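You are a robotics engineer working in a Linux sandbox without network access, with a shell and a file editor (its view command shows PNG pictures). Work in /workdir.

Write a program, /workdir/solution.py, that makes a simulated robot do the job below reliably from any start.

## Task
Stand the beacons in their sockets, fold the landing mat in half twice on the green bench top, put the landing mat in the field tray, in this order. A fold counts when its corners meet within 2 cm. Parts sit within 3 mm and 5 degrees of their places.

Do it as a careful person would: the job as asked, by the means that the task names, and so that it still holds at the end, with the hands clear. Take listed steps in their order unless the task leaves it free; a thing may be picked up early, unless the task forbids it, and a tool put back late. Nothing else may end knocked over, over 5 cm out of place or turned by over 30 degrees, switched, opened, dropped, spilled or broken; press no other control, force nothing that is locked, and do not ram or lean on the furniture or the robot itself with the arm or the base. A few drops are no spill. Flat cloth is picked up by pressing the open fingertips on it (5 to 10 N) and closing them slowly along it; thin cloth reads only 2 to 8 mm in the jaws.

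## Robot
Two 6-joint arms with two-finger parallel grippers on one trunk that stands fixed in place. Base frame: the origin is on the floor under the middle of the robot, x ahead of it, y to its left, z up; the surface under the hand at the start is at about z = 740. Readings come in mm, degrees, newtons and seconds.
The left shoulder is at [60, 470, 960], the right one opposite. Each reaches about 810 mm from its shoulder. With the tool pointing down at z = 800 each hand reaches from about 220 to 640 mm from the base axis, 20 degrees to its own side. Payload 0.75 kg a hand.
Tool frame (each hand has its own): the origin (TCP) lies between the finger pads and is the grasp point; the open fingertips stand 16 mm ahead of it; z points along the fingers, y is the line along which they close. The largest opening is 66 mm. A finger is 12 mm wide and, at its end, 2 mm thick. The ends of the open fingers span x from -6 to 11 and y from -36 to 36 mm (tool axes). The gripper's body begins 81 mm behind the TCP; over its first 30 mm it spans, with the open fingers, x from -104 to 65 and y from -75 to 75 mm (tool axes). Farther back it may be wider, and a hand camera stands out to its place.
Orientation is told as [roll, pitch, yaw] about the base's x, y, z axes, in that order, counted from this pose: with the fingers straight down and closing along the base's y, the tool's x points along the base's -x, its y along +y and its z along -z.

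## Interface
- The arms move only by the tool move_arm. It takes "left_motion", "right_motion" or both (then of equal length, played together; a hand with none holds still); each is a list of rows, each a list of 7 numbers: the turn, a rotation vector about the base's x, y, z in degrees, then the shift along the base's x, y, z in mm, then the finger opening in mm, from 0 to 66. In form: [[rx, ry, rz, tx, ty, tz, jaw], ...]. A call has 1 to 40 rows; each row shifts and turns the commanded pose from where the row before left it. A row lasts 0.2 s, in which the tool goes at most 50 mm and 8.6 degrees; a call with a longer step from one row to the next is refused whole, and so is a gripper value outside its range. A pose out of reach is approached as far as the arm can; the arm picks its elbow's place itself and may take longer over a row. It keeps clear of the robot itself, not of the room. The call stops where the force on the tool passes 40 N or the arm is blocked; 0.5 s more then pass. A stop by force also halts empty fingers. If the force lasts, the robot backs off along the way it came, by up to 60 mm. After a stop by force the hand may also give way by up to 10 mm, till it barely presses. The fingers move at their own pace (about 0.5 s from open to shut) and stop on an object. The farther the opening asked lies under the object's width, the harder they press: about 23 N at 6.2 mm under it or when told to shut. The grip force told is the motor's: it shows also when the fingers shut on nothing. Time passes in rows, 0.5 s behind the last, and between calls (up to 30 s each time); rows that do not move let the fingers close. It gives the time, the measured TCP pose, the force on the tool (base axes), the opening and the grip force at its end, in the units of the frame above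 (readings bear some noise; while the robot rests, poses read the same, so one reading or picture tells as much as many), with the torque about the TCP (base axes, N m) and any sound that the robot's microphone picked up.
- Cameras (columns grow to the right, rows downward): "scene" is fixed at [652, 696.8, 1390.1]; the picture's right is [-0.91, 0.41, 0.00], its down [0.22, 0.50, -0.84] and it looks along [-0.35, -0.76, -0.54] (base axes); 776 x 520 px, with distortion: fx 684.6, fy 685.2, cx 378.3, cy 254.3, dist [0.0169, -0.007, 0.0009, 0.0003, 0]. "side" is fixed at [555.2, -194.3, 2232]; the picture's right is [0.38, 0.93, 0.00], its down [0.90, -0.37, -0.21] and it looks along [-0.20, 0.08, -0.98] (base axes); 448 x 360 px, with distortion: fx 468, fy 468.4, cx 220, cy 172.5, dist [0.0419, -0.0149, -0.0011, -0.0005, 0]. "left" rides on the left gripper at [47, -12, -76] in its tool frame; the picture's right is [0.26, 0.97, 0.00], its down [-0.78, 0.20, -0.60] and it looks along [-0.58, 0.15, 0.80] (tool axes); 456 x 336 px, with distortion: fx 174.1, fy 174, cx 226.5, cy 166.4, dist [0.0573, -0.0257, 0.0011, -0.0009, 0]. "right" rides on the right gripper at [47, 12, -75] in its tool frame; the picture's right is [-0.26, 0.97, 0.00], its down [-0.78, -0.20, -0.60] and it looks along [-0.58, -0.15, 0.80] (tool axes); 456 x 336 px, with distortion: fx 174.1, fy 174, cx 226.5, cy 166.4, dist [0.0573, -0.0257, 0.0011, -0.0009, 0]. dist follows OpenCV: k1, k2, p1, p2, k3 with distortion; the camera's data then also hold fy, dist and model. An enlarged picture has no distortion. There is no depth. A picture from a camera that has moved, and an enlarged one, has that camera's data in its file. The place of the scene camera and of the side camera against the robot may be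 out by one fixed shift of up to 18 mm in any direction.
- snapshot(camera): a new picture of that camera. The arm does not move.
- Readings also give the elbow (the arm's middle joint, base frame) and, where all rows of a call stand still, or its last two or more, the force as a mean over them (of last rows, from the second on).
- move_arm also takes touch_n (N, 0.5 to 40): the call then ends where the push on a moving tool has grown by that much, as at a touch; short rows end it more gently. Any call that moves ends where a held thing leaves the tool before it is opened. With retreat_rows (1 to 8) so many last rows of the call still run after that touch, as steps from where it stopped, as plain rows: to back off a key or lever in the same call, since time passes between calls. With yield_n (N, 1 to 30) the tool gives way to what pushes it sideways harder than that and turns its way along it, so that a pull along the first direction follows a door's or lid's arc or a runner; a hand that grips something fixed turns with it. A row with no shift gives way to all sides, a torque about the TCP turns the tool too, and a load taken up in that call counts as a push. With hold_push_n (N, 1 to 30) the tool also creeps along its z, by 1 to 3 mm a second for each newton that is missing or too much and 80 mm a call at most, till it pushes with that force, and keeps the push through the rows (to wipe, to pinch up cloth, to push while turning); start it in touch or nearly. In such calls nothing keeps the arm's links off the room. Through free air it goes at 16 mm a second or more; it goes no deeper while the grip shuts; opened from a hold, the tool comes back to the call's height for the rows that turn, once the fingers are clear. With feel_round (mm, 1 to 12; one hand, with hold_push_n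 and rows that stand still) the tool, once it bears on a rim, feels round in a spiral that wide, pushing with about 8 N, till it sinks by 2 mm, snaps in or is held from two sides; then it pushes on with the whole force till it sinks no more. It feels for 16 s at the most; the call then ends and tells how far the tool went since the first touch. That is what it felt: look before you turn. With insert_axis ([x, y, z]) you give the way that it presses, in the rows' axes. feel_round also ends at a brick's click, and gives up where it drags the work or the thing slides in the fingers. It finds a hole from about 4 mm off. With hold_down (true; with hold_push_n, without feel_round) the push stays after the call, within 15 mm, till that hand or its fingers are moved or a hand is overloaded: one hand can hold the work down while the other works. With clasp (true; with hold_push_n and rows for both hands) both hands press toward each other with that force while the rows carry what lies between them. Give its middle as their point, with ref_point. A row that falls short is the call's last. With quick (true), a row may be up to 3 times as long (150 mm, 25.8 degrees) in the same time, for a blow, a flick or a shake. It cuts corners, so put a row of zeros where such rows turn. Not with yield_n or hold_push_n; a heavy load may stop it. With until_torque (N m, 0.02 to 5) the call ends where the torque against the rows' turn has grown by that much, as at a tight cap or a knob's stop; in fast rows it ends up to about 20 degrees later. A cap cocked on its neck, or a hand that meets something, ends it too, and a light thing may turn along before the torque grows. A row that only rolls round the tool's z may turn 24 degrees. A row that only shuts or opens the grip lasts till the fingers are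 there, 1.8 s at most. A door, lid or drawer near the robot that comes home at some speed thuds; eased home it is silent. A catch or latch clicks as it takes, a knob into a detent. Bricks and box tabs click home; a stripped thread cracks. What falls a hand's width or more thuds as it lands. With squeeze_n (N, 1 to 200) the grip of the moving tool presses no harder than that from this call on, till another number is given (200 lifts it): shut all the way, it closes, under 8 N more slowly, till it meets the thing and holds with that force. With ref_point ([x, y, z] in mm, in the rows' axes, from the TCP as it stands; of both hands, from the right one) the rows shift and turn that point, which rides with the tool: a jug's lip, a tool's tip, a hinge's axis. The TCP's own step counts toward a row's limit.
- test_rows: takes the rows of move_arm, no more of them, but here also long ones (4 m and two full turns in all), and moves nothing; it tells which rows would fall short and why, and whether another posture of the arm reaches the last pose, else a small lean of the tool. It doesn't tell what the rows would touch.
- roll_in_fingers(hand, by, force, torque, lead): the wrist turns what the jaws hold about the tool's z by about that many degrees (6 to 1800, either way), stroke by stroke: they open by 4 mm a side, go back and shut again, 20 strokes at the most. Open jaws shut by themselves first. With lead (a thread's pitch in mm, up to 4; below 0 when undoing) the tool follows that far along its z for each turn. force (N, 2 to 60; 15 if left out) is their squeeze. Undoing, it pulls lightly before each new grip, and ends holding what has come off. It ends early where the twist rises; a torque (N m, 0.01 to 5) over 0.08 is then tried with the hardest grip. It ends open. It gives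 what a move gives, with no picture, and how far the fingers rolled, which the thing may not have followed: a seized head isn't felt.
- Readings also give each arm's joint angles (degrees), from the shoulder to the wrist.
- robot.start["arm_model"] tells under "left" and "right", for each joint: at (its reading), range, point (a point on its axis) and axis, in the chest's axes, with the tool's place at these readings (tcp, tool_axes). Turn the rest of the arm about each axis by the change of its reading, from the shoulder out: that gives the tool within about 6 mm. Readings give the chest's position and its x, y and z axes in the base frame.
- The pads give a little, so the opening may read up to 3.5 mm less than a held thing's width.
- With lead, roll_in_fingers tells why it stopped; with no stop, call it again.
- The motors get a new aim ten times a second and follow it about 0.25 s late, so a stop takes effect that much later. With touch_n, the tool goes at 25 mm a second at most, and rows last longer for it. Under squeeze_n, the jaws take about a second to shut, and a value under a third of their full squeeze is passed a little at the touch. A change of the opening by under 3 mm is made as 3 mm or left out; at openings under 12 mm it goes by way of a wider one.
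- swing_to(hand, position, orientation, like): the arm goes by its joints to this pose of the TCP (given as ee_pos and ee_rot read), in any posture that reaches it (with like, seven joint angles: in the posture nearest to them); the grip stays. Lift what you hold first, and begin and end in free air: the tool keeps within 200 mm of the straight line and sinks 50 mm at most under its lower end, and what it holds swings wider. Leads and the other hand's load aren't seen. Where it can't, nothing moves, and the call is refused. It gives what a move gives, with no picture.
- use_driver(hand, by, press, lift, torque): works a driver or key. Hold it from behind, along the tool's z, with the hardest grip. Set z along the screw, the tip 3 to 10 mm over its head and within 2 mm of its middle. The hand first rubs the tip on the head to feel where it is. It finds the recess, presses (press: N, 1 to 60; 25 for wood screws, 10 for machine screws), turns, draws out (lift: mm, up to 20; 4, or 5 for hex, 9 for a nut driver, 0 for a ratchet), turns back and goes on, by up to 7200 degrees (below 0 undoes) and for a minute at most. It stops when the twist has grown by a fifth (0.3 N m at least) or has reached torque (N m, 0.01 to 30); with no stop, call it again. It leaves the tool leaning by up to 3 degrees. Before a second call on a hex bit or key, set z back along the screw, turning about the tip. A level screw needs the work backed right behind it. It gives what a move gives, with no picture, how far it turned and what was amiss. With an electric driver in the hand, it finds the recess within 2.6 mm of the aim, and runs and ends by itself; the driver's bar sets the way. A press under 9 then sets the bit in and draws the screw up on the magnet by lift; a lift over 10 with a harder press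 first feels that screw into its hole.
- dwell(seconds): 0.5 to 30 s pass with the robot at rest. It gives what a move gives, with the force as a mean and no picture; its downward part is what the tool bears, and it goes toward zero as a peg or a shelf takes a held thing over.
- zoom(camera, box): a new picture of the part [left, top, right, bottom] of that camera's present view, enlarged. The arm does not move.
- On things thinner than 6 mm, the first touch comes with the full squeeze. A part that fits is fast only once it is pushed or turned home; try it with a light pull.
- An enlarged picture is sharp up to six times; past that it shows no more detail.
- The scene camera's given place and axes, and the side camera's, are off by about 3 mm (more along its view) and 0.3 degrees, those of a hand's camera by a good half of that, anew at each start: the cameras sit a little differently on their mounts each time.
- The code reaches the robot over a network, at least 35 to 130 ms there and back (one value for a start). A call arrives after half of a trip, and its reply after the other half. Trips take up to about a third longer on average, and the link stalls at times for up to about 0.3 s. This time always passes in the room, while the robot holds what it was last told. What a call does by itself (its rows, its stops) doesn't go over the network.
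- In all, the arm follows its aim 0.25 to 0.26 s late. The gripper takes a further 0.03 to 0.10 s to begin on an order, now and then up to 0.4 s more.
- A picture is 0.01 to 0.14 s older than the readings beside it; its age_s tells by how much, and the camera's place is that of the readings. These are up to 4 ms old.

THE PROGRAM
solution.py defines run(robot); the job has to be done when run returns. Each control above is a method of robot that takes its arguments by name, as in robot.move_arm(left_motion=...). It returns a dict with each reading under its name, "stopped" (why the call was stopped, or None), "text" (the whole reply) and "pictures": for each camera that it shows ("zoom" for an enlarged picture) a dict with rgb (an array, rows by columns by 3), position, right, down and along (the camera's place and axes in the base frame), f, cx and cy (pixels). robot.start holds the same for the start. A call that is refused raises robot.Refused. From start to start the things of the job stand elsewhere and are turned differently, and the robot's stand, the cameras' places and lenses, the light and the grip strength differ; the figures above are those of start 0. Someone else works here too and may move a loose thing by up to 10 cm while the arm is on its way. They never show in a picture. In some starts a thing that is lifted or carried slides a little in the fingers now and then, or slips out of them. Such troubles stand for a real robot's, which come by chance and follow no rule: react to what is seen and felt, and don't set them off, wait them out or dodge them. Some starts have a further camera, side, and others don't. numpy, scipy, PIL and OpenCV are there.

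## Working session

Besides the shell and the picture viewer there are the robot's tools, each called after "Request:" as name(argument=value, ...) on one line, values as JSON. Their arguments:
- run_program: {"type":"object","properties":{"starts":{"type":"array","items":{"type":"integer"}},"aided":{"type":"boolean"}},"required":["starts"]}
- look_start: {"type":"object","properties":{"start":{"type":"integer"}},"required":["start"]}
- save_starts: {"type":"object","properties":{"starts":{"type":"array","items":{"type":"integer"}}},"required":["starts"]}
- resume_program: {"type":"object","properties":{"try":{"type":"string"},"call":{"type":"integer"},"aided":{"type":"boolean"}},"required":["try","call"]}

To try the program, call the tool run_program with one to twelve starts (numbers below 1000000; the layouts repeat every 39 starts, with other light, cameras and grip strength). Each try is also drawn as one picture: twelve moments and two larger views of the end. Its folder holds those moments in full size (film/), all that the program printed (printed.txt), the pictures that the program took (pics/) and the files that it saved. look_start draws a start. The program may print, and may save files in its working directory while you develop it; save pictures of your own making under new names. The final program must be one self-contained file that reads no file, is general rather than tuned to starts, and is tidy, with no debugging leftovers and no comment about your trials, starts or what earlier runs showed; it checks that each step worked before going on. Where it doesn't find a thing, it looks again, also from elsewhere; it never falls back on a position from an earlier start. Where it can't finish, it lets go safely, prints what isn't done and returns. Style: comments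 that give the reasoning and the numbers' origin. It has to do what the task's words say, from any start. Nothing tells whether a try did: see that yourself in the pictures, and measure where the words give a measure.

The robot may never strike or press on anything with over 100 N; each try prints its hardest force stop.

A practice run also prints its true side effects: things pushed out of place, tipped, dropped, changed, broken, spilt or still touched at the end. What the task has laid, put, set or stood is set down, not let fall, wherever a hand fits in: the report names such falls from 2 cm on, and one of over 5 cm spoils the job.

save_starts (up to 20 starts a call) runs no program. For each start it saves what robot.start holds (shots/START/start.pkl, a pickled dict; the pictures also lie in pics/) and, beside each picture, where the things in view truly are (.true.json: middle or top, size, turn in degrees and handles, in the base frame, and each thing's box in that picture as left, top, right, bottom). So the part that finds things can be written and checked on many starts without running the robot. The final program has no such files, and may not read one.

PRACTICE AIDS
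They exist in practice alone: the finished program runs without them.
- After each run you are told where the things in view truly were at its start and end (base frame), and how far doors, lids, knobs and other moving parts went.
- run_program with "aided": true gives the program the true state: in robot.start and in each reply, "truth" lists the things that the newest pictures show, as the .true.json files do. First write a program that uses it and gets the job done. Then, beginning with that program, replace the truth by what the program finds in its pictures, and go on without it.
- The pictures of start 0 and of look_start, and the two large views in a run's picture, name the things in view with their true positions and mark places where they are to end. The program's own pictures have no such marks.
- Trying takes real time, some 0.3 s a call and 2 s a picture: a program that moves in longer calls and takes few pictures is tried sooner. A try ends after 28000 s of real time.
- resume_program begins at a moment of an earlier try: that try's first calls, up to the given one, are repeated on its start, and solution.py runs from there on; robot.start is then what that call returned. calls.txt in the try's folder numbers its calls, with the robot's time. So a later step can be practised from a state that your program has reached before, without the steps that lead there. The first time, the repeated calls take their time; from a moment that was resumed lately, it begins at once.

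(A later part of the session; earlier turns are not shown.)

```bash
cd /workdir && cat src/05_dev.py src/10_geometry.py src/30_rig.py
```

```text
import pickle, os, time, re
DEV = dict(calls=0, n=0, truth=None, quiet=False)
def rnd(v, k=0):
    import numpy as np
    v = np.round(np.asarray(v, float), k)
    return (v.astype(int) if k == 0 else v).tolist()
def say(*a):
    with open('log.txt', 'a') as f: print(*a, file=f)
def log_move(rig, rows, options):
    r = rig.readings; out = []
    for h in rows:
        P = rig.pose(h); e = Rotation.from_matrix(P.R @ FINGERS_DOWN).as_euler('xyz', degrees=True)
        out.append(('%s %s %s F%s o%.1f g%.0f' % (h[0], rnd(P.p, 1), rnd(e, 1), rnd(r[h + '_force']), r[h + '_opening'], r[h + '_finger_force'])).replace(', ', ','))
    DEV['calls'] += 1
    n = len(next(iter(rows.values())))
    if r['clock'] - DEV.get('clock', 0) < 0.2 * n + 0.3 or 'short' in r['text'] or 'left the' in r['text']: say('  TEXT', n, 'rows:', ' / '.join(l for l in r['text'].splitlines() if not re.match(r'(left_|right_|chest|clock)', l))[:400])
    DEV['clock'] = r['clock']
    say(' %d t=%.0f' % (DEV['calls'], r['clock']), ' | '.join(out), ' '.join(k for k in options if k != 'insert_axis'), (r['stopped'] or '')[:110], r.get('sound') or '')
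def log_truth(reply):
    DEV['calls'] += 1
    t = reply.get('truth')
    if t:
        t = t['things'] if isinstance(t, dict) else t
        DEV['truth'] = t
        for m in t:
            if m['name'] == 'landing mat' and m['own_corners'] != DEV.get('mat'):
                DEV['mat'] = m['own_corners']; say('  TRUE mat', rnd(m['own_corners']), 'top', m['top_z'], 'open', m['lies_open'])
def log_fit(rig, side, view, marks, fit):
    say(('  fit d%d %s %s %s sd%s %d/%d' % (DEV['n'] + 1, side, rnd(fit.turn, 1), rnd(fit.shift), rnd(fit.spread[:3], 1) + rnd(fit.spread[3:]), fit.met.sum(), fit.in_sight.sum())).replace(', ', ','))
    im = view.rgb.copy(); uv = marks_in_picture(view, marks)[1]
    for (u, v), ok in zip(uv[fit.in_sight], fit.met[fit.in_sight]): cv2.circle(im, (int(round(u)), int(round(v))), 1, (0, 0, 255) if ok else (255, 0, 255), -1)
    save('fit_' + side, im)
def save(name, im):
    DEV['n'] += 1
    cv2.imwrite('d%03d_%s.png' % (DEV['n'], name), np.clip(im, 0, 255).astype(np.uint8)[..., ::-1])
def save_plan(name, plan, lines=(), dots=()):
    im = np.clip(plan.rgb, 0, 255).astype(np.uint8)
    for l in lines: cv2.polylines(im, [np.round(np.asarray(l) - plan.low).astype(np.int32)], False, (0, 255, 255), 1)
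    for d in dots: cv2.circle(im, tuple(int(x) for x in np.round(np.asarray(d)[:2] - plan.low)), 3, (255, 0, 255), -1)
    save(name, im.transpose(1, 0, 2)[::-1, ::-1])
def log_dome(view, foot, uv, offset):
    if norm(foot - view.eye) > 400: return
    say('  dome d%d' % (DEV['n'] + 1), rnd(foot, 1), 'n', len(offset), 'rms %.2f' % np.sqrt(np.mean(offset**2)))
    if DEV['quiet']: return
    im = cv2.resize(view.rgb, None, fx=2, fy=2, interpolation=cv2.INTER_CUBIC)
    cv2.polylines(im, [np.round(silhouette(view, foot + BEACON) * 2 + 0.5).astype(np.int32)], True, (0, 255, 255), 1)
    for u, v in uv: cv2.circle(im, (int(round(2 * u + .5)), int(round(2 * v + .5))), 1, (0, 0, 255), -1)
    save('dome', im)
def own():
    """True corners in the program's frame."""
    t = np.array(DEV['mat'], float); (y0, d0), (y1, d1) = DEV['frame']
    t[:, :2] += d0 + np.outer((t[:, 1] - y0) / (y1 - y0), d1 - d0); t[:, 2] -= 740
    return t
def set_frame(room, mat):
    ty = min((-445, -495, -545), key=lambda y: abs(y - room.tray.origin[1])); c0 = np.array(DEV['mat'][0][:2])
    seen = min((c.tip for c in mat.corners()), key=lambda p: np.linalg.norm(p - c0)); d0 = room.tray.origin - [273, ty]
    DEV['frame'] = (ty, d0), (c0[1], (seen - c0 + d0) / 2 if np.linalg.norm(seen - c0 - d0) < 14 else d0); say('frame', rnd(d0), rnd(seen - c0))
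def keep(tag, rig, views, **extra):
    DEV['k'] = DEV.get('k', 0) + 1
    d = dict(views=[{k: v for k, v in w.__dict__.items() if k not in ('smooth', 'masks', 'levels')} for w in views], own=own() if 'frame' in DEV and 'mat' in DEV else None,
             tips={s: rig.tips(s) for s in SIDES}, R={s: rig.pose(s).R for s in SIDES}, **extra)
    pickle.dump(d, open('k%02d_%s.pkl' % (DEV['k'], tag), 'wb'))
def spread(t): return max(np.linalg.norm(p - q) for p in t for q in t)
def opened(): return [m for m in DEV['truth'] if m['name'] == 'landing mat'][0]['lies_open']
def dev_state(rig, tag, low=None, high=None, hands=()):
    views = [rig.fixed_view(n, box(low, high)) for n in rig.fixed] if low is not None else []
    views += [rig.hand_view(s)[0] for s in hands]
    if not views: views = [rig.fixed_view(next(iter(rig.fixed)))]
    keep(tag, rig, views); t = own()
    say(tag, rnd(t), 'tips', rnd([rig.tips(s) - [0, 0, 740] for s in SIDES]), 'far %d' % norm(t[2] - t[3]), 'open', opened())
def report(tag):
    t = own(); say(tag, rnd(t - [*t[:, :2].mean(0), 0]), 'at', rnd(t[:, :2].mean(0)), 'spread', rnd(spread(t)), 'flat', rnd(spread(t[:, :2])), 'open', opened())
LAY = {0: [235, 317], 1: [301, 219], 2: [263, 219], 3: [249, 216], 4: [242, 228], 5: [283, 242], 6: [208, 274], 7: [300, 297], 8: [257, 231], 9: [269, 239], 10: [345, 335], 11: [281, 293], 12: [201, 255], 13: [211, 231], 14: [307, 235], 15: [272, 247], 16: [251, 296], 17: [324, 262], 18: [315, 384], 19: [282, 221], 20: [311, 267], 21: [257, 369], 22: [222, 349], 23: [212, 223], 24: [341, 282], 25: [266, 253], 26: [334, 302], 27: [250, 227], 28: [202, 240], 29: [334, 375], 30: [252, 274], 31: [259, 214], 32: [218, 221], 33: [268, 329], 34: [344, 340], 35: [261, 271], 36: [222, 293], 37: [350, 337], 38: [238, 198]}
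def which(robot):
    t = robot.start['truth']; t = t['things'] if isinstance(t, dict) else t
    c = np.array([m for m in t if m['name'] == 'landing mat'][0]['own_corners'])[0, :2]
    return min(LAY, key=lambda k: norm(c - LAY[k]))
def brief(rig, tag, side):
    rig.hand_view(side); t = own(); say('  ' + tag, rnd(t - [*rig.tips(side)[:2], 0]), 'tips', rnd(rig.tips(side) - [0, 0, 740]), 'spread', rnd(spread(t)))
import copy
import itertools
import re
from functools import cached_property
from typing import NamedTuple

import cv2
import numpy as np
from scipy.spatial.transform import Rotation

# Lengths are in mm, angles in degrees, forces in N; places are in the base frame.
BENCH = 740.0            # height of the bench top, from the task
TIP = 16.0               # the fingertips stand this far ahead of the TCP
WIDE = 66.0              # largest opening
UPPER_ARM, FOREARM, WRIST = 305.8, 300.0, 199.7   # link lengths, from the arm model
SHOULDER = {"left": np.array([60.0, 470.0, 960.0]), "right": np.array([60.0, -470.0, 960.0])}
STAND_FRONT, STAND_TOP = 173.0, 846.0             # the robot's own stand, triangulated in pictures
FINGERS_DOWN = np.diag([-1.0, 1.0, -1.0])         # tool axes at roll = pitch = yaw = 0
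UP = np.array([0.0, 0.0, 1.0])


class Pose(NamedTuple):
    """Place of a TCP and the tool's axes (as columns)."""
    p: np.ndarray
    R: np.ndarray

    def shifted(self, by):
        return Pose(self.p + by, self.R)


def unit(v):
    v = np.asarray(v, float)
    return v / max(np.linalg.norm(v), 1e-9)


def norm(v):
    return np.linalg.norm(v, axis=-1)


def at_height(xy, z):
    return np.array([xy[0], xy[1], z], float)


def way(angle):
    """Level unit vector (x, y) of a heading."""
    return np.array([np.cos(np.radians(angle)), np.sin(np.radians(angle))])


def heading_of(v):
    return float(np.degrees(np.arctan2(v[1], v[0])))


def wrap(angle):
    return (angle + 180.0) % 360.0 - 180.0


def left_of(v):
    """The (x, y) vector or vectors turned a quarter turn to the left."""
    return np.stack([-v[..., 1], v[..., 0]], -1)


def turn(vector):
    return Rotation.from_rotvec(vector, degrees=True).as_matrix()


def turn_vector(R):
    return Rotation.from_matrix(R).as_rotvec(degrees=True)


def tool_axes(heading, lean=0.0):
    """Fingers down, the hand camera looking toward `heading`, the fingertips leaning that way by
    `lean`. The lean is about the closing line, so both fingertips stay at one height."""
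    return Rotation.from_euler("yz", [-lean, heading], degrees=True).as_matrix() @ FINGERS_DOWN


def tips_at(point, R):
    """The pose that has the middle between the fingertips at `point`."""
    return Pose(np.asarray(point, float) - TIP * R[:, 2], R)


def reach_to_spare(side, pose):
    """How much farther out the wrist could go. Joint 2 ends with the upper arm 9 degrees above
    level, which shortens the reach for wrists below that line."""
    d = pose.p - WRIST * pose.R[:, 2] - SHOULDER[side]
    out = np.hypot(d[0], d[1])
    if d[2] > out * np.tan(np.radians(9.0)):
        return UPPER_ARM + FOREARM - np.hypot(out, d[2])
    elbow = UPPER_ARM * way(9.0)
    if out < elbow[0]:
        return FOREARM
    return FOREARM - np.hypot(out - elbow[0], d[2] - elbow[1])


def reaching(side, point, R, sideways=False):
    """The pose with the fingertips at `point` and the axes R, tipped away from the shoulder (or
    only along y) by as little as brings it well within reach."""
    axis = at_height(-left_of(unit((point - SHOULDER[side])[:2] * [not sideways, 1])), 0)
    poses = [tips_at(point, turn(tilt * axis) @ R) for tilt in range(0, 57, 4)]
    return next((pose for pose in poses if reach_to_spare(side, pose) > 20), poses[-1])


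# The hand's bulk as boxes in tool axes: finger rail, hand camera, the housing opposite it, wrist.
HAND_BOXES = np.array([[(-35, -76, -125), (30, 76, -81)], [(30, -32, -100), (66, 32, -60)],
                       [(-104, -28, -150), (-35, 28, -81)], [(-40, -45, -230), (40, 45, -125)]], float)
HAND = np.array([corner for low, high in HAND_BOXES for corner in itertools.product(*zip(low, high))])


def stand_clearance(pose):
    corners = pose.p + HAND @ pose.R.T
    return np.maximum(corners[:, 0] - STAND_FRONT, corners[:, 2] - STAND_TOP).min()


def gap_between(a, b):
    """The gap between two hands, from a grid of points in each to the boxes of the other."""
    grid = np.array(list(itertools.product(np.linspace(0, 1, 6), repeat=3)))
    body = np.vstack([low + (high - low) * grid for low, high in HAND_BOXES])

    def one_way(a, b):
        points = ((a.p + body @ a.R.T - b.p) @ b.R)[:, None]
        return norm(points - np.clip(points, HAND_BOXES[:, 0], HAND_BOXES[:, 1])).min()
    return min(one_way(a, b), one_way(b, a))


def elbow_of(side, pose):
    """The elbow's place (elbow up) for a pose."""
    d = pose.p - WRIST * pose.R[:, 2] - SHOULDER[side]
    out, far = np.hypot(d[0], d[1]), min(norm(d), UPPER_ARM + FOREARM - 1)
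    rise = np.arctan2(d[2], out) + np.arccos((UPPER_ARM**2 + far**2 - FOREARM**2) / (2 * UPPER_ARM * far))
    return SHOULDER[side] + UPPER_ARM * at_height(np.cos(rise) * d[:2] / out, np.sin(rise))


def arm_balls(side, pose):
    """Balls (x, y, z, radius) that cover an arm, to tell what it hides from a camera."""
    wrist, elbow = pose.p - WRIST * pose.R[:, 2], elbow_of(side, pose)
    balls = [(*(a + (b - a) * t), 55.0)
             for a, b in ((SHOULDER[side] - 110 * UP, SHOULDER[side]), (SHOULDER[side], elbow), (elbow, wrist))
             for t in np.linspace(0, 1, 8)]
    hand = [(0, 0, -170, 55), (0, 0, -120, 55), (0, 50, -100, 50), (0, -50, -100, 50), (-75, 0, -120, 55),
            (45, 0, -85, 32), (0, 35, -50, 42), (0, -35, -50, 42), (0, 25, -5, 30), (0, -25, -5, 30)]
    return np.array(balls + [(*(pose.p + pose.R @ ball[:3]), ball[3]) for ball in hand])


def hidden(eye, points, balls):
    """Which points an eye cannot see for the balls or for the robot's stand."""
    d = points - eye
    far = norm(d)
    d = d / far[:, None]
    out = np.zeros(len(points), bool)
    for *middle, radius in balls:
        to = np.array(middle) - eye
        along = d @ to
        out |= (along > 0) & (along < far + radius) & (to @ to - along**2 < radius**2)
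    if eye[2] > STAND_TOP:
        crossing = eye[0] + d[:, 0] * (STAND_TOP - eye[2]) / np.minimum(d[:, 2], -1e-6)
        out |= crossing < STAND_FRONT + 4
    return out


# ---------------------------------------------------------------- the robot

SIDES = ("left", "right")
OUTWARD = {"left": 1, "right": -1}
LOST = "the held thing left the tool"      # two reasons for which the robot ends a call
SHORT = "out of reach"


class Trouble(Exception):
    """A step did not work; the text says which."""


class Rig:
    """The arms and cameras. Poses given to it and taken from it are true poses in the frame of
    the main fixed camera; it keeps, for each hand, how far the readings lie from those."""

    def __init__(self, robot):
        self.robot = robot
        self.readings = robot.start
        pictures = robot.start["pictures"]
        if "scene" not in pictures: pictures = {n: robot.snapshot(camera=n)["pictures"][n] for n in ("side", "scene")}  #DEV
        if "clock" not in robot.start: self.readings = robot.dwell(seconds=0.5)  #DEV
        self.fixed = {name: View(pictures[name]) for name in ("side", "scene") if name in pictures}
        self.fixed_fits = {}
        self.jaw = dict.fromkeys(SIDES, WIDE)
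        self.error = {side: Pose(np.zeros(3), np.eye(3)) for side in SIDES}
        self.located = dict.fromkeys(SIDES, False)

    def read_pose(self, side):
        R = Rotation.from_euler("xyz", self.readings[side + "_ee_rot"], degrees=True).as_matrix() @ FINGERS_DOWN
        return Pose(np.array(self.readings[side + "_ee_pos"], float), R)

    def pose(self, side):
        read, error = self.read_pose(side), self.error[side]
        return Pose(read.p + error.p, error.R @ read.R)

    def tips(self, side):
        pose = self.pose(side)
        return pose.p + TIP * pose.R[:, 2]

    def opening(self, side):
        return self.readings[side + "_opening"]

    def play(self, rows, **options):
        """One call of move_arm with rows of (turn, shift, jaw) for each hand; returns why it ended early."""
        motions = {side + "_motion": [[*map(float, w), *map(float, d), float(jaw)] for w, d, jaw in some]
                   for side, some in rows.items()}
        self.readings = self.robot.move_arm(**motions, **options)
        for side, some in rows.items():
            self.jaw[side] = some[-1][2]
        log_move(self, rows, options)  #DEV
        return self.readings["stopped"] or next((why for why in (LOST, SHORT) if why in self.readings["text"]), None)

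    def follow(self, paths, step=40.0, jaws=None, **options):
        """Move the hands together through lists of poses, `step` mm a row at the most. Rows are
        reckoned from the measured pose, so the joints' lag does not pile up. A pose out of reach
        ends the robot's call; the path then goes on with the next one."""
        last = {side: self.pose(side) for side in paths}
        rows, legs_done = {side: [] for side in paths}, []
        jaws = {**self.jaw, **(jaws or {})}
        for number, goals in enumerate(zip(*paths.values()), 1):
            legs = {side: (turn_vector(goal.R @ last[side].R.T), goal.p - last[side].p)
                    for side, goal in zip(paths, goals)}
            count = int(max(max(norm(w) / 8.0, norm(d) / step) for w, d in legs.values())) + 1
            for side, (w, d) in legs.items():
                rows[side] += [(w / count, d / count, jaws[side])] * count
            legs_done += [number] * count
            last = dict(zip(paths, goals))
        for first in range(0, len(legs_done), 40):
            why = self.play({side: some[first:first + 40] for side, some in rows.items()}, **options)
            if why == SHORT:
                row = re.search(r"row (\d+)", self.readings["text"])
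                done = legs_done[min(first + (int(row.group(1)) if row else 40), len(legs_done)) - 1]
                return self.follow({side: path[done:] for side, path in paths.items()}, step, jaws, **options)
            if why:
                return why
        return None

    def go(self, goals, **options):
        return self.follow({side: [goal] for side, goal in goals.items()}, **options)

    def go_apart(self, goals, **options):
        """Both hands to new poses, well apart while they turn."""
        wide = {side: np.array([0.0, 90.0 * OUTWARD[side], 0.0]) for side in SIDES}
        return self.follow({side: [self.pose(side).shifted(wide[side]), goal.shifted(wide[side]), goal]
                            for side, goal in goals.items()}, step=48.0, **options)

    def settle(self, goals, within=1.5, degrees=0.5, tries=3):
        """Joint friction leaves the tool short of its aim; repeating the rest closes in on it."""
        for _ in range(tries):
            off = {side: goal for side, goal in goals.items()
                   if norm(goal.p - self.pose(side).p) > within
                   or norm(turn_vector(goal.R @ self.pose(side).R.T)) > degrees}
            if not off or self.go(off):
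                break

    def set_jaws(self, jaws, **options):
        return self.play({side: [(np.zeros(3), np.zeros(3), jaw)] for side, jaw in jaws.items()}, **options)

    def hold_still(self, sides, rows, **options):
        return self.play({side: [(np.zeros(3), np.zeros(3), self.jaw[side])] * rows for side in sides}, **options)

    def rise(self, sides, height, step=25.0):
        """Straight up until the fingertips are that high over the bench. After a press the command
        lies up to 30 mm under the tool, and a call ends when something comes off the fingers, so
        one move may not get there."""
        goals = {side: self.pose(side).shifted((BENCH + height - self.tips(side)[2]) * UP) for side in sides}
        for _ in range(4):
            low = {side: goal for side, goal in goals.items() if self.pose(side).p[2] < goal.p[2] - 3 - height / 8}
            if not low:
                break
            self.go(low, step=step)

    def lift(self, sides, by, step=25.0):
        self.rise(sides, min(self.tips(side)[2] for side in sides) - BENCH + by, step)

    def park(self, sides=SIDES):
        """Straight up, then out beside the shoulders, where the arms hide nothing on the bench."""
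        for _ in range(3):
            paths = {}
            for side in sides:
                now, out = self.pose(side), np.sign(SHOULDER[side][1])
                goal = Pose(np.array([235.0, 625.0 * out, 1050.0]), tool_axes(0))
                if norm(goal.p - now.p) > 40:
                    up = now.shifted(UP * max(0.0, 900.0 - now.p[2]))
                    via = Pose(np.array([340.0, 420.0 * out, 1030.0]), goal.R) if now.p[1] * out < 420 else goal
                    paths[side] = [up, via, goal]
            if paths:
                self.follow(paths, step=48.0)

    def balls(self, sides=SIDES):
        return np.vstack([arm_balls(side, self.pose(side)) for side in sides])

    def fixed_view(self, name, around=None):
        """A new picture from a fixed camera, enlarged on the points `around` if given."""
        if around is None:
            reply = self.robot.snapshot(camera=name)
            view = View(reply["pictures"][name], name)
        else:
            whole = self.fixed[name]
            uv = np.clip(whole.project(around), 0, whole.size)
            half = np.clip((np.ptp(uv, axis=0) / whole.size).max(), 1 / 6, 1) * whole.size / 2
            middle = np.clip((uv.min(0) + uv.max(0)) / 2, half, whole.size - half)
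            reply = self.robot.zoom(camera=name, box=[int(x) for x in (*(middle - half), *(middle + half))])
            view = View(reply["pictures"]["zoom"], name)
        log_truth(reply)  #DEV
        if name in self.fixed_fits:
            fit = self.fixed_fits[name]
            view.correct(turn(fit.turn), fit.shift, view.eye)
        view.blind = arm_shadow(view, self.balls())
        return view

    def hand_view(self, side, marks=None, load=None):
        """A new picture from a hand's camera, and the fit that places it among the marks. A good
        fit renews the hand's error: readings are off by up to 6 degrees and, with the fixed
        camera's own shift, 20 mm; from pose to pose that changes by about 1.5 degrees and 4 mm."""
        reply = self.robot.snapshot(camera=side)
        view = View(reply["pictures"][side], side)
        log_truth(reply)  #DEV
        read, error = self.read_pose(side), self.error[side]
        shadow = finger_shadow(view, read, self.opening(side))
        view.correct(error.R, error.p, read.p)
        view.blind = shadow | arm_shadow(view, self.balls([s for s in SIDES if s != side]))
        if marks is None:
            return view, None
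        if load is not None:
            view.blind |= shadow_of(view, load)
        pivot, doubt = read.p + error.p, (1.5, 4.0) if self.located[side] else (4.0, 10.0)
        fit = locate(view, marks, pivot, doubt)
        if fit.met.sum() < 0.6 * fit.in_sight.sum():     # perhaps caught on the wrong edges
            others = [locate(view, marks, pivot, doubt, first=first) for first in doubt[0] * np.r_[np.eye(3), -np.eye(3)]]
            fit = max([fit] + others, key=lambda f: f.met.sum())
        good = fit.met.sum() >= max(20, 0.3 * fit.in_sight.sum())
        if good:
            view.correct(turn(fit.turn), fit.shift, pivot)
            self.error[side] = Pose(error.p + fit.shift, turn(fit.turn) @ error.R)
            self.located[side] = True
        log_fit(self, side + ('' if good else '_BAD'), view, marks, fit)  #DEV
        return view, fit if good else None
```

```bash
cd /workdir && ls runs | sed 's/_.*//' | sort | uniq -c | tail -20 && for d in runs/030_start*; do echo "== $d"; grep -E "^(BEFORE|WIPED|F1|F2|FOLD|STRIP|PACKET|TRAY|S0=|END|DONE|[A-Z0-9]+=)" $d/log.txt | cut -c1-220; done | head -150
```

```text
     12 017
     12 018
     12 019
     12 020
      3 021
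      2 022
     12 023
     12 024
      1 025
      1 026
     12 027
     12 028
     12 029
     12 030
      1 031
      1 032
      1 033
      1 034
     12 035
     12 036
== runs/030_start1
== runs/030_start11
BEFORE [[452, 224, 13], [451, -102, 8], [469, -108, 0], [460, 231, 0]] tips [[451, 222, 9], [453, -90, 9]] far 338 open 0.47
WIPED [[459, 231, 2], [464, -103, 13], [469, -109, 0], [457, 236, 0]] tips [[480, 223, 6], [487, -89, 9]] far 345 open 0.47
F1 [[458, 231, 1], [464, -103, 13], [469, -109, 0], [457, 236, 0]] tips [[241, 619, 314], [241, -619, 316]] far 345 open 0.47
FOLD1 err [1, -5, 1] [-5, 6, 13] open 0.47
F2 holds [[322, -108], [454, -106]] [36, 0] gap 45 spare [7, 49] stand 26
BEFORE [[423, 64, 1], [419, 48, 18], [415, 53, 5], [425, 65, 0]] tips [[282, 23, 50], [406, 52, 7]] far 16 open 0.18
WIPED [[424, 64, 1], [417, 55, 21], [414, 51, 14], [426, 65, 0]] tips [[282, 23, 48], [409, 56, 10]] far 23 open 0.19
F2 [[425, 64, 1], [414, 78, 9], [413, 65, 15], [427, 65, 0]] tips [[235, 611, 317], [242, -618, 326]] far 20 open 0.2
F2= [[5, -4, 1], [-6, 10, 9], [-7, -3, 15], [7, -3, 0]] at [420, 68] spread 21 flat 18 open 0.2
IN= [[-6, 11, 4], [2, 16, 9], [18, -16, 18], [-15, -10, 4]] at [440, -378] spread 39 flat 36 open 0.16
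== runs/030_start14
BEFORE [[407, 226, 7], [401, -112, 8], [420, -123, 3], [428, 233, 0]] tips [[409, 221, 5], [400, -109, 3]] far 356 open 0.42
WIPED [[443, 226, 0], [445, -107, 9], [424, -123, 0], [427, 234, 0]] tips [[453, 222, 3], [447, -109, 3]] far 356 open 0.46
F1 [[444, 227, 0], [439, -108, 8], [424, -123, 0], [427, 234, 0]] tips [[242, 621, 310], [242, -618, 318]] far 356 open 0.46
FOLD1 err [17, -7, 0] [15, 15, 8] open 0.46
F2 holds [[294, -113], [430, -113]] [22, -8] gap 27 spare [9, 48] stand 16
BEFORE [[395, 87, 0], [381, 46, 25], [358, 30, 2], [386, 84, 0]] tips [[254, 43, 27], [384, 57, 4]] far 60 open 0.2
WIPED [[397, 86, 0], [380, 56, 27], [366, 35, 2], [386, 82, 0]] tips [[254, 43, 25], [384, 63, 8]] far 50 open 0.2
F2 [[397, 86, 0], [378, 84, 16], [366, 35, 2], [385, 82, 0]] tips [[238, 613, 312], [243, -614, 328]] far 49 open 0.2
F2= [[16, 14, 0], [-3, 12, 16], [-16, -36, 2], [4, 10, 0]] at [381, 72] spread 59 flat 59 open 0.2
IN= [[-6, 25, 4], [10, 3, 18], [-2, -37, 9], [-2, 9, 4]] at [427, -446] spread 62 flat 62 open 0.17
== runs/030_start16
BEFORE [[377, 242, 13], [388, -96, 26], [400, -103, 0], [390, 254, 1]] tips [[378, 240, 8], [385, -89, 8]] far 357 open 0.41
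WIPED [[380, 244, 8], [427, -87, 12], [401, -103, 0], [390, 255, 0]] tips [[408, 241, 9], [420, -88, 7]] far 358 open 0.42
F1 [[385, 245, 4], [420, -95, 11], [400, -103, 0], [390, 255, 0]] tips [[237, 623, 304], [245, -619, 314]] far 358 open 0.42
FOLD1 err [-5, -10, 4] [20, 8, 11] open 0.42
F2 holds [[276, -95], [401, -98]] [16, -16] gap 17 spare [23, 35] stand 5
BEFORE [[391, 54, 4], [370, 54, 23], [319, -26, 29], [381, 69, 0]] tips [[240, 54, 19], [362, 66, 9]] far 116 open 0.18
F2 [[387, 52, 4], [372, 96, 5], [328, -29, 25], [379, 63, 0]] tips [[239, 614, 312], [237, -616, 328]] far 107 open 0.21
F2= [[21, 6, 4], [6, 50, 5], [-39, -74, 25], [13, 17, 0]] at [367, 45] spread 133 flat 132 open 0.21
== runs/030_start17
BEFORE [[396, 235, 10], [399, -101, 6], [419, -110, 0], [413, 239, 1]] tips [[393, 223, 4], [394, -94, 3]] far 348 open 0.42
WIPED [[412, 240, 2], [443, -89, 5], [422, -109, 0], [412, 241, 0]] tips [[440, 223, 4], [441, -93, 3]] far 349 open 0.44
F1 [[411, 240, 1], [435, -94, 11], [422, -109, 0], [412, 241, 0]] tips [[242, 620, 311], [241, -617, 314]] far 349 open 0.44
FOLD1 err [-1, -1, 1] [13, 15, 11] open 0.44
F2 holds [[291, -111], [422, -96]] [20, -12] gap 26 spare [6, 30] stand 13
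BEFORE [[419, 62, 2], [419, 30, 25], [407, 33, 7], [416, 59, 0]] tips [[277, 28, 4], [401, 35, 4]] far 28 open 0.19
WIPED [[423, 97, 3], [415, 73, 30], [403, 81, 14], [417, 90, 0]] tips [[270, 78, 0], [399, 90, 9]] far 21 open 0.16
F2 [[420, 98, 2], [427, 114, 1], [410, 94, 15], [418, 91, 0]] tips [[240, 615, 308], [239, -618, 323]] far 17 open 0.19
F2= [[1, -1, 2], [8, 15, 1], [-9, -5, 15], [-1, -8, 0]] at [419, 99] spread 30 flat 26 open 0.19
IN= [[-25, 7, 6], [20, 14, 13], [10, -15, 16], [-4, -6, 4]] at [477, -422] spread 46 flat 46 open 0.15
== runs/030_start19
BEFORE [[421, 237, 5], [420, -100, 24], [439, -111, 0], [436, 242, 0]] tips [[420, 232, 4], [420, -104, 4]] far 352 open 0.42
WIPED [[435, 234, 8], [453, -102, 2], [441, -111, 0], [437, 242, 5]] tips [[462, 235, 1], [464, -100, 3]] far 352 open 0.47
F1 [[435, 234, 8], [453, -102, 2], [441, -111, 0], [437, 242, 5]] tips [[241, 620, 311], [240, -619, 318]] far 352 open 0.47
FOLD1 err [-2, -8, 3] [12, 9, 2] open 0.47
F2 holds [[307, -86], [437, -103]] [30, 0] gap 29 spare [28, 62] stand 18
BEFORE [[420, 64, 1], [430, 47, 14], [422, 54, 3], [430, 67, 0]] tips [[295, 52, 8], [413, 56, 0]] far 15 open 0.19
WIPED [[422, 73, 8], [427, 82, 41], [426, 91, 26], [431, 68, 0]] tips [[292, 89, 2], [420, 97, 22]] far 35 open 0.22
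F2 [[424, 74, 1], [437, 118, 4], [436, 90, 8], [432, 69, 0]] tips [[238, 614, 310], [241, -613, 330]] far 22 open 0.22
F2= [[-8, -14, 1], [5, 30, 4], [4, 2, 8], [0, -19, 0]] at [433, 88] spread 50 flat 49 open 0.22
IN= [[-26, -1, 6], [-10, 44, 5], [39, -18, 7], [-3, -26, 4]] at [460, -393] spread 79 flat 79 open 0.21
== runs/030_start20
BEFORE [[425, 230, 10], [428, -107, 15], [450, -110, 5], [438, 239, 0]] tips [[424, 223, 3], [430, -91, 3]] far 349 open 0.46
WIPED [[432, 236, 11], [431, -110, 12], [450, -110, 5], [439, 241, 0]] tips [[468, 224, 3], [475, -87, 4]] far 351 open 0.46
F1 [[432, 236, 11], [432, -110, 12], [450, -110, 6], [439, 241, 0]] tips [[240, 618, 313], [243, -624, 318]] far 351 open 0.46
FOLD1 err [-7, -5, 11] [-18, 0, 6] open 0.46
F2 holds [[303, -107], [436, -107]] [30, 0] gap 32 spare [9, 66] stand 14
BEFORE [[434, 84, 2], [419, 81, 8], [432, 82, 8], [438, 84, 0]] tips [[294, 71, 8], [421, 81, 8]] far 10 open 0.2
F2 [[433, 79, 1], [413, 91, 16], [432, 92, 11], [438, 79, 0]] tips [[236, 615, 308], [235, -629, 299]] far 18 open 0.22
F2= [[4, -6, 1], [-16, 6, 16], [3, 7, 11], [9, -6, 0]] at [429, 85] spread 32 flat 28 open 0.22
IN= [[-8, -4, 4], [-10, 9, 17], [9, 5, 13], [9, -11, 4]] at [492, -452] spread 31 flat 28 open 0.2
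== runs/030_start24
BEFORE [[419, 226, 10], [410, -105, 11], [424, -115, 5], [430, 233, 0]] tips [[418, 220, 8], [408, -98, 10]] far 348 open 0.45
WIPED [[428, 230, 7], [406, -112, 10], [423, -116, 9], [429, 235, 0]] tips [[449, 220, 8], [439, -102, 6]] far 351 open 0.45
F1 [[427, 231, 7], [406, -112, 10], [423, -116, 9], [429, 235, 0]] tips [[241, 618, 311], [240, -616, 317]] far 351 open 0.45
FOLD1 err [-2, -4, 7] [-17, 4, 1] open 0.45
F2 holds [[274, -101], [407, -110]] [16, -12] gap 18 spare [17, 55] stand 5
BEFORE [[397, 99, 0], [396, 50, 24], [405, 66, 2], [410, 96, 0]] tips [[265, 57, 21], [393, 69, 2]] far 30 open 0.18
WIPED [[397, 98, 0], [394, 55, 32], [407, 70, 5], [410, 95, 0]] tips [[264, 59, 18], [396, 76, 8]] far 25 open 0.18
F2 [[396, 97, 0], [400, 38, 20], [412, 57, 5], [410, 94, 0]] tips [[237, 614, 314], [243, -614, 326]] far 37 open 0.18
F2= [[-8, 25, 0], [-5, -33, 20], [7, -14, 5], [6, 22, 0]] at [405, 72] spread 62 flat 59 open 0.18
IN= [[-15, 19, 5], [8, -22, 39], [17, -18, 6], [-9, 21, 4]] at [479, -416] spread 59 flat 50 open 0.16
== runs/030_start3
BEFORE [[448, 243, 14], [441, -98, 13], [457, -106, 0], [457, 248, 0]] tips [[448, 233, 8], [444, -95, 8]] far 354 open 0.43
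WIPED [[457, 246, 6], [472, -94, 10], [462, -105, 0], [454, 250, 0]] tips [[479, 235, 7], [476, -98, 7]] far 355 open 0.45
F1 [[457, 246, 6], [471, -93, 6], [462, -105, 0], [454, 250, 0]] tips [[243, 621, 312], [239, -619, 314]] far 355 open 0.45
FOLD1 err [3, -4, 6] [9, 12, 6] open 0.45
F2 holds [[329, -108], [463, -95]] [36, 0] gap 48 spare [7, 35] stand 33
BEFORE [[439, 79, 0], [443, 64, 32], [434, 77, 15], [441, 77, 0]] tips [[302, 64, 7], [426, 78, 9]] far 16 open 0.17
F2 [[441, 79, 1], [425, 120, 9], [426, 95, 15], [441, 77, 0]] tips [[236, 614, 312], [240, -615, 329]] far 27 open 0.21
F2= [[8, -13, 1], [-8, 27, 9], [-7, 2, 15], [8, -15, 0]] at [433, 93] spread 46 flat 45 open 0.21
IN= [[-21, 5, 4], [19, 11, 4], [20, -9, 16], [-18, -7, 4]] at [467, -422] spread 44 flat 42 open 0.17
== runs/030_start33
BEFORE [[357, 245, 4], [370, -89, 27], [392, -99, 0], [370, 259, 0]] tips [[356, 241, 4], [371, -86, 4]] far 358 open 0.39
WIPED [[377, 245, 4], [415, -92, 3], [392, -99, 0], [371, 259, 0]] tips [[402, 242, 4], [418, -85, 3]] far 358 open 0.39
F1 [[373, 245, 4], [414, -93, 5], [392, -99, 0], [371, 259, 0]] tips [[242, 616, 308], [240, -617, 315]] far 358 open 0.39
FOLD1 err [2, -13, 4] [22, 6, 5] open 0.39
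F2 holds [[264, -94], [401, -95]] [16, 0] gap 5 spare [24, 80] stand -5
BEFORE [[370, 85, 5], [359, 87, 21], [347, 91, 6], [374, 95, 0]] tips [[225, 94, 27], [356, 93, 8]] far 27 open 0.17
F2 [[369, 86, 5], [343, 145, 0], [346, 94, 6], [374, 95, 0]] tips [[237, 612, 310], [240, -612, 331]] far 28 open 0.21
F2= [[11, -19, 5], [-14, 40, 0], [-12, -11, 6], [16, -10, 0]] at [358, 105] spread 64 flat 64 open 0.21
IN= [[12, -10, 9], [-32, 35, 10], [10, -11, 8], [9, -14, 4]] at [448, -393] spread 64 flat 64 open 0.19
== runs/030_start6
BEFORE [[392, 214, 13], [420, -107, 18], [444, -104, 7], [405, 233, 4]] tips [[392, 208, 3], [418, -86, 3]] far 339 open 0.41
WIPED [[401, 224, 2], [440, -104, 12], [445, -104, 11], [403, 235, 0]] tips [[438, 211, 3], [460, -82, 2]] far 342 open 0.43
F1 [[400, 227, 2], [439, -104, 12], [444, -104, 11], [402, 236, 0]] tips [[244, 621, 315], [242, -619, 311]] far 343 open 0.43
FOLD1 err [-2, -9, 2] [-5, 0, 1] open 0.43
F2 holds [[299, -116], [429, -103]] [30, 0] gap 31 spare [-6, 68] stand 6
BEFORE [[375, 72, 6], [417, 27, 22], [436, 30, 17], [382, 74, 0]] tips [[291, 19, 10], [423, 33, 13]] far 71 open 0.19
WIPED [[376, 82, 5], [417, 56, 10], [429, 55, 11], [386, 80, 0]] tips [[285, 58, 2], [419, 74, 17]] far 50 open 0.2
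F2 [[375, 84, 0], [415, 64, 4], [429, 57, 9], [386, 81, 0]] tips [[241, 615, 309], [240, -613, 326]] far 50 open 0.2
F2= [[-26, 13, 0], [14, -8, 4], [28, -15, 9], [-15, 10, 0]] at [401, 72] spread 61 flat 60 open 0.2
IN= [[-25, 5, 5], [8, -1, 8], [29, -14, 15], [-12, 10, 4]] at [473, -417] spread 59 flat 58 open 0.17
== runs/030_start7
BEFORE [[438, 226, 18], [442, -84, 27], [457, -108, 0], [448, 243, 0]] tips [[436, 214, 10], [440, -88, 9]] far 350 open 0.45
WIPED [[448, 230, 6], [457, -91, 5], [457, -108, 0], [448, 242, 0]] tips [[471, 214, 8], [473, -87, 9]] far 349 open 0.45
F1 [[447, 231, 7], [457, -92, 5], [457, -108, 0], [449, 242, 0]] tips [[243, 618, 315], [239, -618, 318]] far 349 open 0.45
FOLD1 err [-2, -11, 7] [0, 16, 5] open 0.45
F2 holds [[311, -108], [443, -99]] [36, 0] gap 46 spare [7, 55] stand 15
BEFORE [[424, 60, 1], [416, 37, 17], [427, 38, 11], [428, 63, 0]] tips [[286, 35, 12], [409, 42, 7]] far 27 open 0.19
WIPED [[424, 60, 1], [413, 47, 17], [420, 54, 19], [428, 63, 0]] tips [[286, 38, 7], [409, 49, 7]] far 22 open 0.19
F2 [[424, 58, 1], [412, 61, 3], [425, 61, 8], [428, 61, 0]] tips [[239, 614, 312], [242, -613, 327]] far 8 open 0.19
F2= [[2, -2, 1], [-10, 1, 3], [3, 1, 8], [6, 1, 0]] at [423, 61] spread 16 flat 16 open 0.19
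IN= [[4, -2, 5], [-9, 0, 5], [5, -4, 15], [-1, 7, 4]] at [494, -408] spread 18 flat 15 open 0.18
```

```bash
cd /workdir && cat dev/e22.py && diff dev/old_60_030.py src/60_fold.py | head -220
```

```text
STARTS = [1, 17, 3, 6, 7, 20, 11, 14, 16, 19, 24, 33]
def run(robot):
    try: job(robot)
    except Trouble as t: say('GAVE UP', t); print('GAVE UP', t)
def job(robot):
    n = STARTS.index(which(robot)); DEV['quiet'] = True
    DEV['jaws1'] = 54.0; DEV['inset'] = (13.0, 9.0)[n // 6]; DEV['sjaws'] = 32.0; DEV['over'] = (58, 44)[n // 2 % 2]
    DEV['low'], DEV['flop'], DEV['wipe'] = ((9, 12, 36), (4, 18, 48))[n % 2]
    DEV['jaws2'] = (66.0, 56.0)[n // 3 % 2]
    second = ((11, 14, 40), (6, 22, 54), (9, 3, 0))[n % 3]
    say('VAR inset', DEV['inset'], 'low', DEV['low'], 'jaws2', DEV['jaws2'], 'second', second, 'over', DEV['over'])
    rig = Rig(robot); room = Room(rig); room.survey(); set_frame(room, room.look_at_mat())
    Beacons(rig, room).run(); say('BEACONS done', rig.readings['clock'])
    f = Folding(rig, room)
    f.fold_once()
    strip = f.look((200, -200), (600, 320)); t = own(); dev_state(rig, 'F1', (270, -140), (490, 250))
    say('FOLD1 err', rnd(t[0] - t[3]), rnd(t[1] - t[2]), 'open', opened())
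    DEV['low'], DEV['flop'], DEV['wipe'] = second
    f.fold_again(strip)
    def look(tag, low=(200, -260), high=(560, 200)):
        packet = f.look(low, high); c = packet.outline.mean(0); dev_state(rig, tag, c - 110, c + 110); report(tag + '='); return packet
    packet = look('F2')
    if spread(own()) > 80: raise Trouble('fold 2')
    f.stow(packet, way(90)); c = room.tray.middle; look('IN', c - 140, c + 140)
5c5
< OUTWARD = {"left": 1, "right": -1}
---
> FAR_EDGE = 478.0       # x of the spread mat's far edge: the crease then lies clear of the robot's stand
39c39
<                            way(heading_of(c.inward) + 45 * OUTWARD[side]), DEV['inset'], jaws=DEV['jaws1']).within_reach(side)
---
>                            way(heading_of(c.inward) + 45 * OUTWARD[side]), jaws={'left': 54.0, 'right': PINCH_JAWS}[side]).within_reach(side)
72c72,75
<         """Hang the mat up, far out, and draw it toward the robot so that it lands edge first."""
---
>         """Hang the mat up, far out, and draw it toward the robot so that it lands edge first.
>         Returns its far corners."""
>         rig = self.rig
> 
77,81c80,94
<         self.move([{side: self.rig.pose(side).shifted([30, 0, 130]) for side in SIDES}], step=30.0)
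<         self.move([both(420, 300, 20), both(490, 375, 10), both(575, 365)], step=30.0)
<         self.rig.hold_still(SIDES, 5)
<         self.move([both(472, 285), both(270, 150), both(208, 140)], step=25.0)
<         dev_state(self.rig, 'LAID', (350, -160), (560, 340))  #DEV
---
>         self.move([{side: rig.pose(side).shifted([30, 0, 130]) for side in SIDES}], step=30.0)
>         self.move([both(420, 300, 20), both(490, 375, 10), both(590, 365)], step=30.0)
>         rig.hold_still(SIDES, 5)
>         self.move([both(487, 285), both(390, 220), both(262, 105)], step=25.0)
>         dev_state(rig, 'LAID', (350, -160), (600, 340))  #DEV
>         far = {}
>         for side, out in OUTWARD.items():
>             guess = np.array([FAR_EDGE + 30, MIDLINE + out * (MAT / 2 - 5)])
>             tips = (corner_near(rig.fixed_view(name, box(guess - 120, guess + 120)), guess, np.array([1.0, out]), 90)
>                     for name in rig.fixed)
>             far[side] = next((tip for tip in tips if tip is not None), guess)
>         draw = {side: np.array([np.clip(FAR_EDGE + 9 * out - 3 - far[side][0], -65, 0), 0.0]) for side, out in OUTWARD.items()}
>         say('FAR', rnd(list(far.values())), 'draw', rnd(list(draw.values())))  #DEV
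>         self.move([{side: rig.pose(side).shifted(at_height(draw[side], 0)) for side in SIDES}], step=20.0)
>         return {side: far[side] + draw[side] for side in SIDES}
86,88c99,101
<         """Lay the held edge on the far one, along an arc about the crease that is to form.
<         `targets` are the far corners, each with its way out, for the hands that look for them;
<         `over(back, height)` gives both poses that far short of the targets."""
---
>         """Bring the held edge over the far one, `length` of cloth away, along an arc about the
>         crease that is to form. `targets` are the far corners, each with its way out, for the hands
>         that look for them; `over(back, height)` gives both poses that far short of the targets."""
95c108
<         for points, reach in (((arc(100), arc(80)), 80), ((arc(50),), 45), (((36, 58),), 22)):
---
>         for points, radius in (((arc(100), arc(80)), 70), ((arc(50),), 45), (((36, 58),), 22)):
98c111
<                 tip = corner_near(rig.hand_view(side)[0], guess, outward, reach)
---
>                 tip = corner_near(rig.hand_view(side)[0], guess, outward, radius)
101,103c114,118
<         self.move([over(DEV["flop"] + 4, 30)], step=18.0)
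<         self.move([over(DEV['flop'], 14)])
<         rig.settle(over(DEV['flop'], DEV['low']), within=2.5, degrees=2, tries=2)
---
> 
>     def lower(self, over, back, height):
>         self.move([over(back + 6, 30)], step=18.0)
>         self.move([over(back, height + 5)])
>         self.rig.settle(over(back, height), within=2.5, degrees=2, tries=2)
105,110c120,130
<         dev_state(rig, 'BEFORE', hands=list(targets)); say('  aim', rnd([t[0] for t in targets.values()]))  #DEV
<         rig.set_jaws(dict.fromkeys(SIDES, 10))
<         if DEV['wipe']:
<             ahead = over(DEV['flop'] - DEV['wipe'], DEV['low'])
<             rig.go(ahead, step=9.0)
<             dev_state(rig, 'WIPED')  #DEV
---
>         dev_state(self.rig, 'BEFORE', hands=['right']); say('  off', rnd([self.rig.pose(s).p - over(back, height)[s].p for s in SIDES]))  #DEV
> 
>     def wipe(self, jaws, shift):
>         """Let go and brush the pleat over, so that it is not left to chance which way it falls."""
>         rig = self.rig
>         rig.set_jaws(dict.fromkeys(SIDES, jaws))
>         goals = {side: rig.pose(side).shifted(shift) for side in SIDES}
>         if rig.go(goals, step=9.0):
>             for side in SIDES:
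>                 rig.go({side: goals[side]}, step=9.0)
>         dev_state(rig, 'WIPED', hands=['right'])  #DEV
115,118c135,141
<         insets = {side: hold.inset + 1 for side, hold in holds.items()}
<         span = MAT + 2 - sum(insets.values())
<         self.spread(span - 3)
<         targets = {side: (np.array([420.0, MIDLINE + 172 * out]), np.array([1.0, out])) for side, out in OUTWARD.items()}
---
>         span = MAT - sum(hold.inset for hold in holds.values())
>         far = self.spread(span - 3)
>         targets = {side: (far[side], np.array([1.0, out])) for side, out in OUTWARD.items()}
>         tabs = {"left": holds["left"].inset - 4, "right": holds["right"].inset - 4}
> 
>         def along():
>             return unit(targets["left"][0] - targets["right"][0])
121,125c144,147
<             edge = targets["left"][0] - targets["right"][0]
<             along, extra = unit(edge), max(0.0, norm(edge) - sum(insets.values()) - span) / 2
<             return {side: reaching(side, at_height(targets[side][0] - out * (insets[side] + extra) * along
<                                                    + back * left_of(along), BENCH + height),
<                                    tool_axes(heading_of(-out * along))) for side, out in OUTWARD.items()}
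---
>             extra = max(0.0, norm(targets["left"][0] - targets["right"][0]) - sum(tabs.values()) - span) / 2
>             return {side: reaching(side, at_height(targets[side][0] - out * (tabs[side] + extra) * along()
>                                                    + (back - DEV['ahead'][side]) * left_of(along()), BENCH + height),
>                                    tool_axes(heading_of(-out * along()))) for side, out in OUTWARD.items()}
127a150,151
>         self.lower(over, 11, 9)
>         self.wipe(10, at_height(-36 * left_of(along()), 0))
130c154
<         """The strip is only 155 mm wide. The right hand stands on its open corner; the left leans
---
>         """The strip is only 180 mm wide. The right hand stands on its open corner; the left leans
159c183,184
<         offsets = {"left": 0.985 * (rig.tips("left")[:2] - grip), "right": 0.0}
---
>         width = (grip - rig.tips("left")[:2]) @ hold.along
>         offsets = {"left": -0.985 * width * hold.along, "right": 0.0}
161c186,187
<         def both(point, height):
---
>         def both(point, height, tilt=0.0):
>             tilts = {"left": 0.0, "right": tilt}
163c189,190
<                                    tool_axes(heading_of(hold.along), holds[side].lean), sideways=True) for side in SIDES}
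---
>                                    turn(-tilts[side] * hold.axis) @ tool_axes(heading_of(hold.along), holds[side].lean),
>                                    sideways=True) for side in SIDES}
165,166c192,193
<         drawn = grip - (grip[1] + 168) * hold.inward
<         self.move([both((grip + drawn) / 2, 60), both(drawn, 120)], step=20.0)
---
>         drawn = grip - (grip[1] + 165) * hold.inward
>         self.move([both((grip + drawn) / 2, 55), both(drawn, 100)], step=20.0)
168,170c195,203
<         targets = {"right": (drawn + 215 * hold.inward - hold.inset * hold.along, hold.inward + hold.along)}
<         self.fold_over(targets, MAT - 8 - hold.bite,
<                        lambda back, height: both(targets["right"][0] + hold.inset * hold.along - back * hold.inward, height))
---
>         targets = {"right": (drawn + 235 * hold.inward - hold.inset * hold.along, hold.inward + hold.along)}
> 
>         def over(back, height):
>             return both(targets["right"][0] + (hold.inset + 7) * hold.along - back * hold.inward, height,
>                         DEV['tilt'] * np.clip(1.2 - back / 160, 0, 1))
> 
>         self.fold_over(targets, MAT - 8 - hold.bite, over)
>         self.lower(over, -4, DEV['low2'])
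>         self.wipe(DEV['open2'], at_height(-DEV['wipe2'][0] * hold.inward, DEV['wipe2'][1]))
198,199c231,234
<         self.pincher.take({"right": Hold((near + far) / 2, along, inward, 0.0, jaws=DEV['sjaws'], tilt=0.0, outside=6.0).within_reach("right")}, level=False)
<         tray = room.tray
---
>         self.pincher.take({"right": Hold((near + far) / 2, along, inward, 0.0, jaws=32.0, tilt=0.0, outside=6.0).within_reach("right")}, level=False)
>         tray, start = room.tray, rig.tips("right")[:2] - room.tray.middle
>         start = np.array([start @ tray.ahead, start @ left_of(tray.ahead)])
>         end = np.array([np.clip(start[0], -20, 20), -(depth / 2 + 5)])
202,209c237,247
<             return {"right": tips_at(at_height(tray.middle + left * left_of(tray.ahead), BENCH + height), tool_axes(heading_of(tray.ahead)))}
< 
<         end = -(depth / 2 + 5)
<         dev_state(rig, 'SPINE')  #DEV
<         rig.rise(["right"], 25)
<         if DEV['over'] > 50: self.move([at(235, 30), at(160, 58), at(0, 58), at(end + 15, 38)], step=15.0)
<         else: self.move([at(200, 20), at(150, 44), at(90, 44), at(40, 26), at(end + 15, 22)], step=15.0)
<         rig.settle(at(end, 16), within=3, degrees=2)
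---
>             ahead = np.interp(left, (end[1], start[1]), (end[0], start[0]))
>             return {"right": tips_at(at_height(tray.middle + ahead * tray.ahead + left * left_of(tray.ahead), BENCH + height),
>                                      tool_axes(heading_of(tray.ahead)))}
> 
>         dev_state(rig, 'SPINE'); report('S0=')  #DEV
>         rig.rise(["right"], 16)
>         over = DEV['over']
>         for number, point in enumerate(((215, 16), (150, over), (90, over), (20, over - 8), (end[1] + 10, 24))):
>             self.move([at(*point)], step=15.0)
>             if number in (0, 2, 3): c = rig.tips('right')[:2] + [0, 70]; dev_state(rig, 'W%d' % number, c - 150, c + 150); report('W%d=' % number)  #DEV
>         rig.settle(at(end[1], 14), within=3, degrees=2)
```

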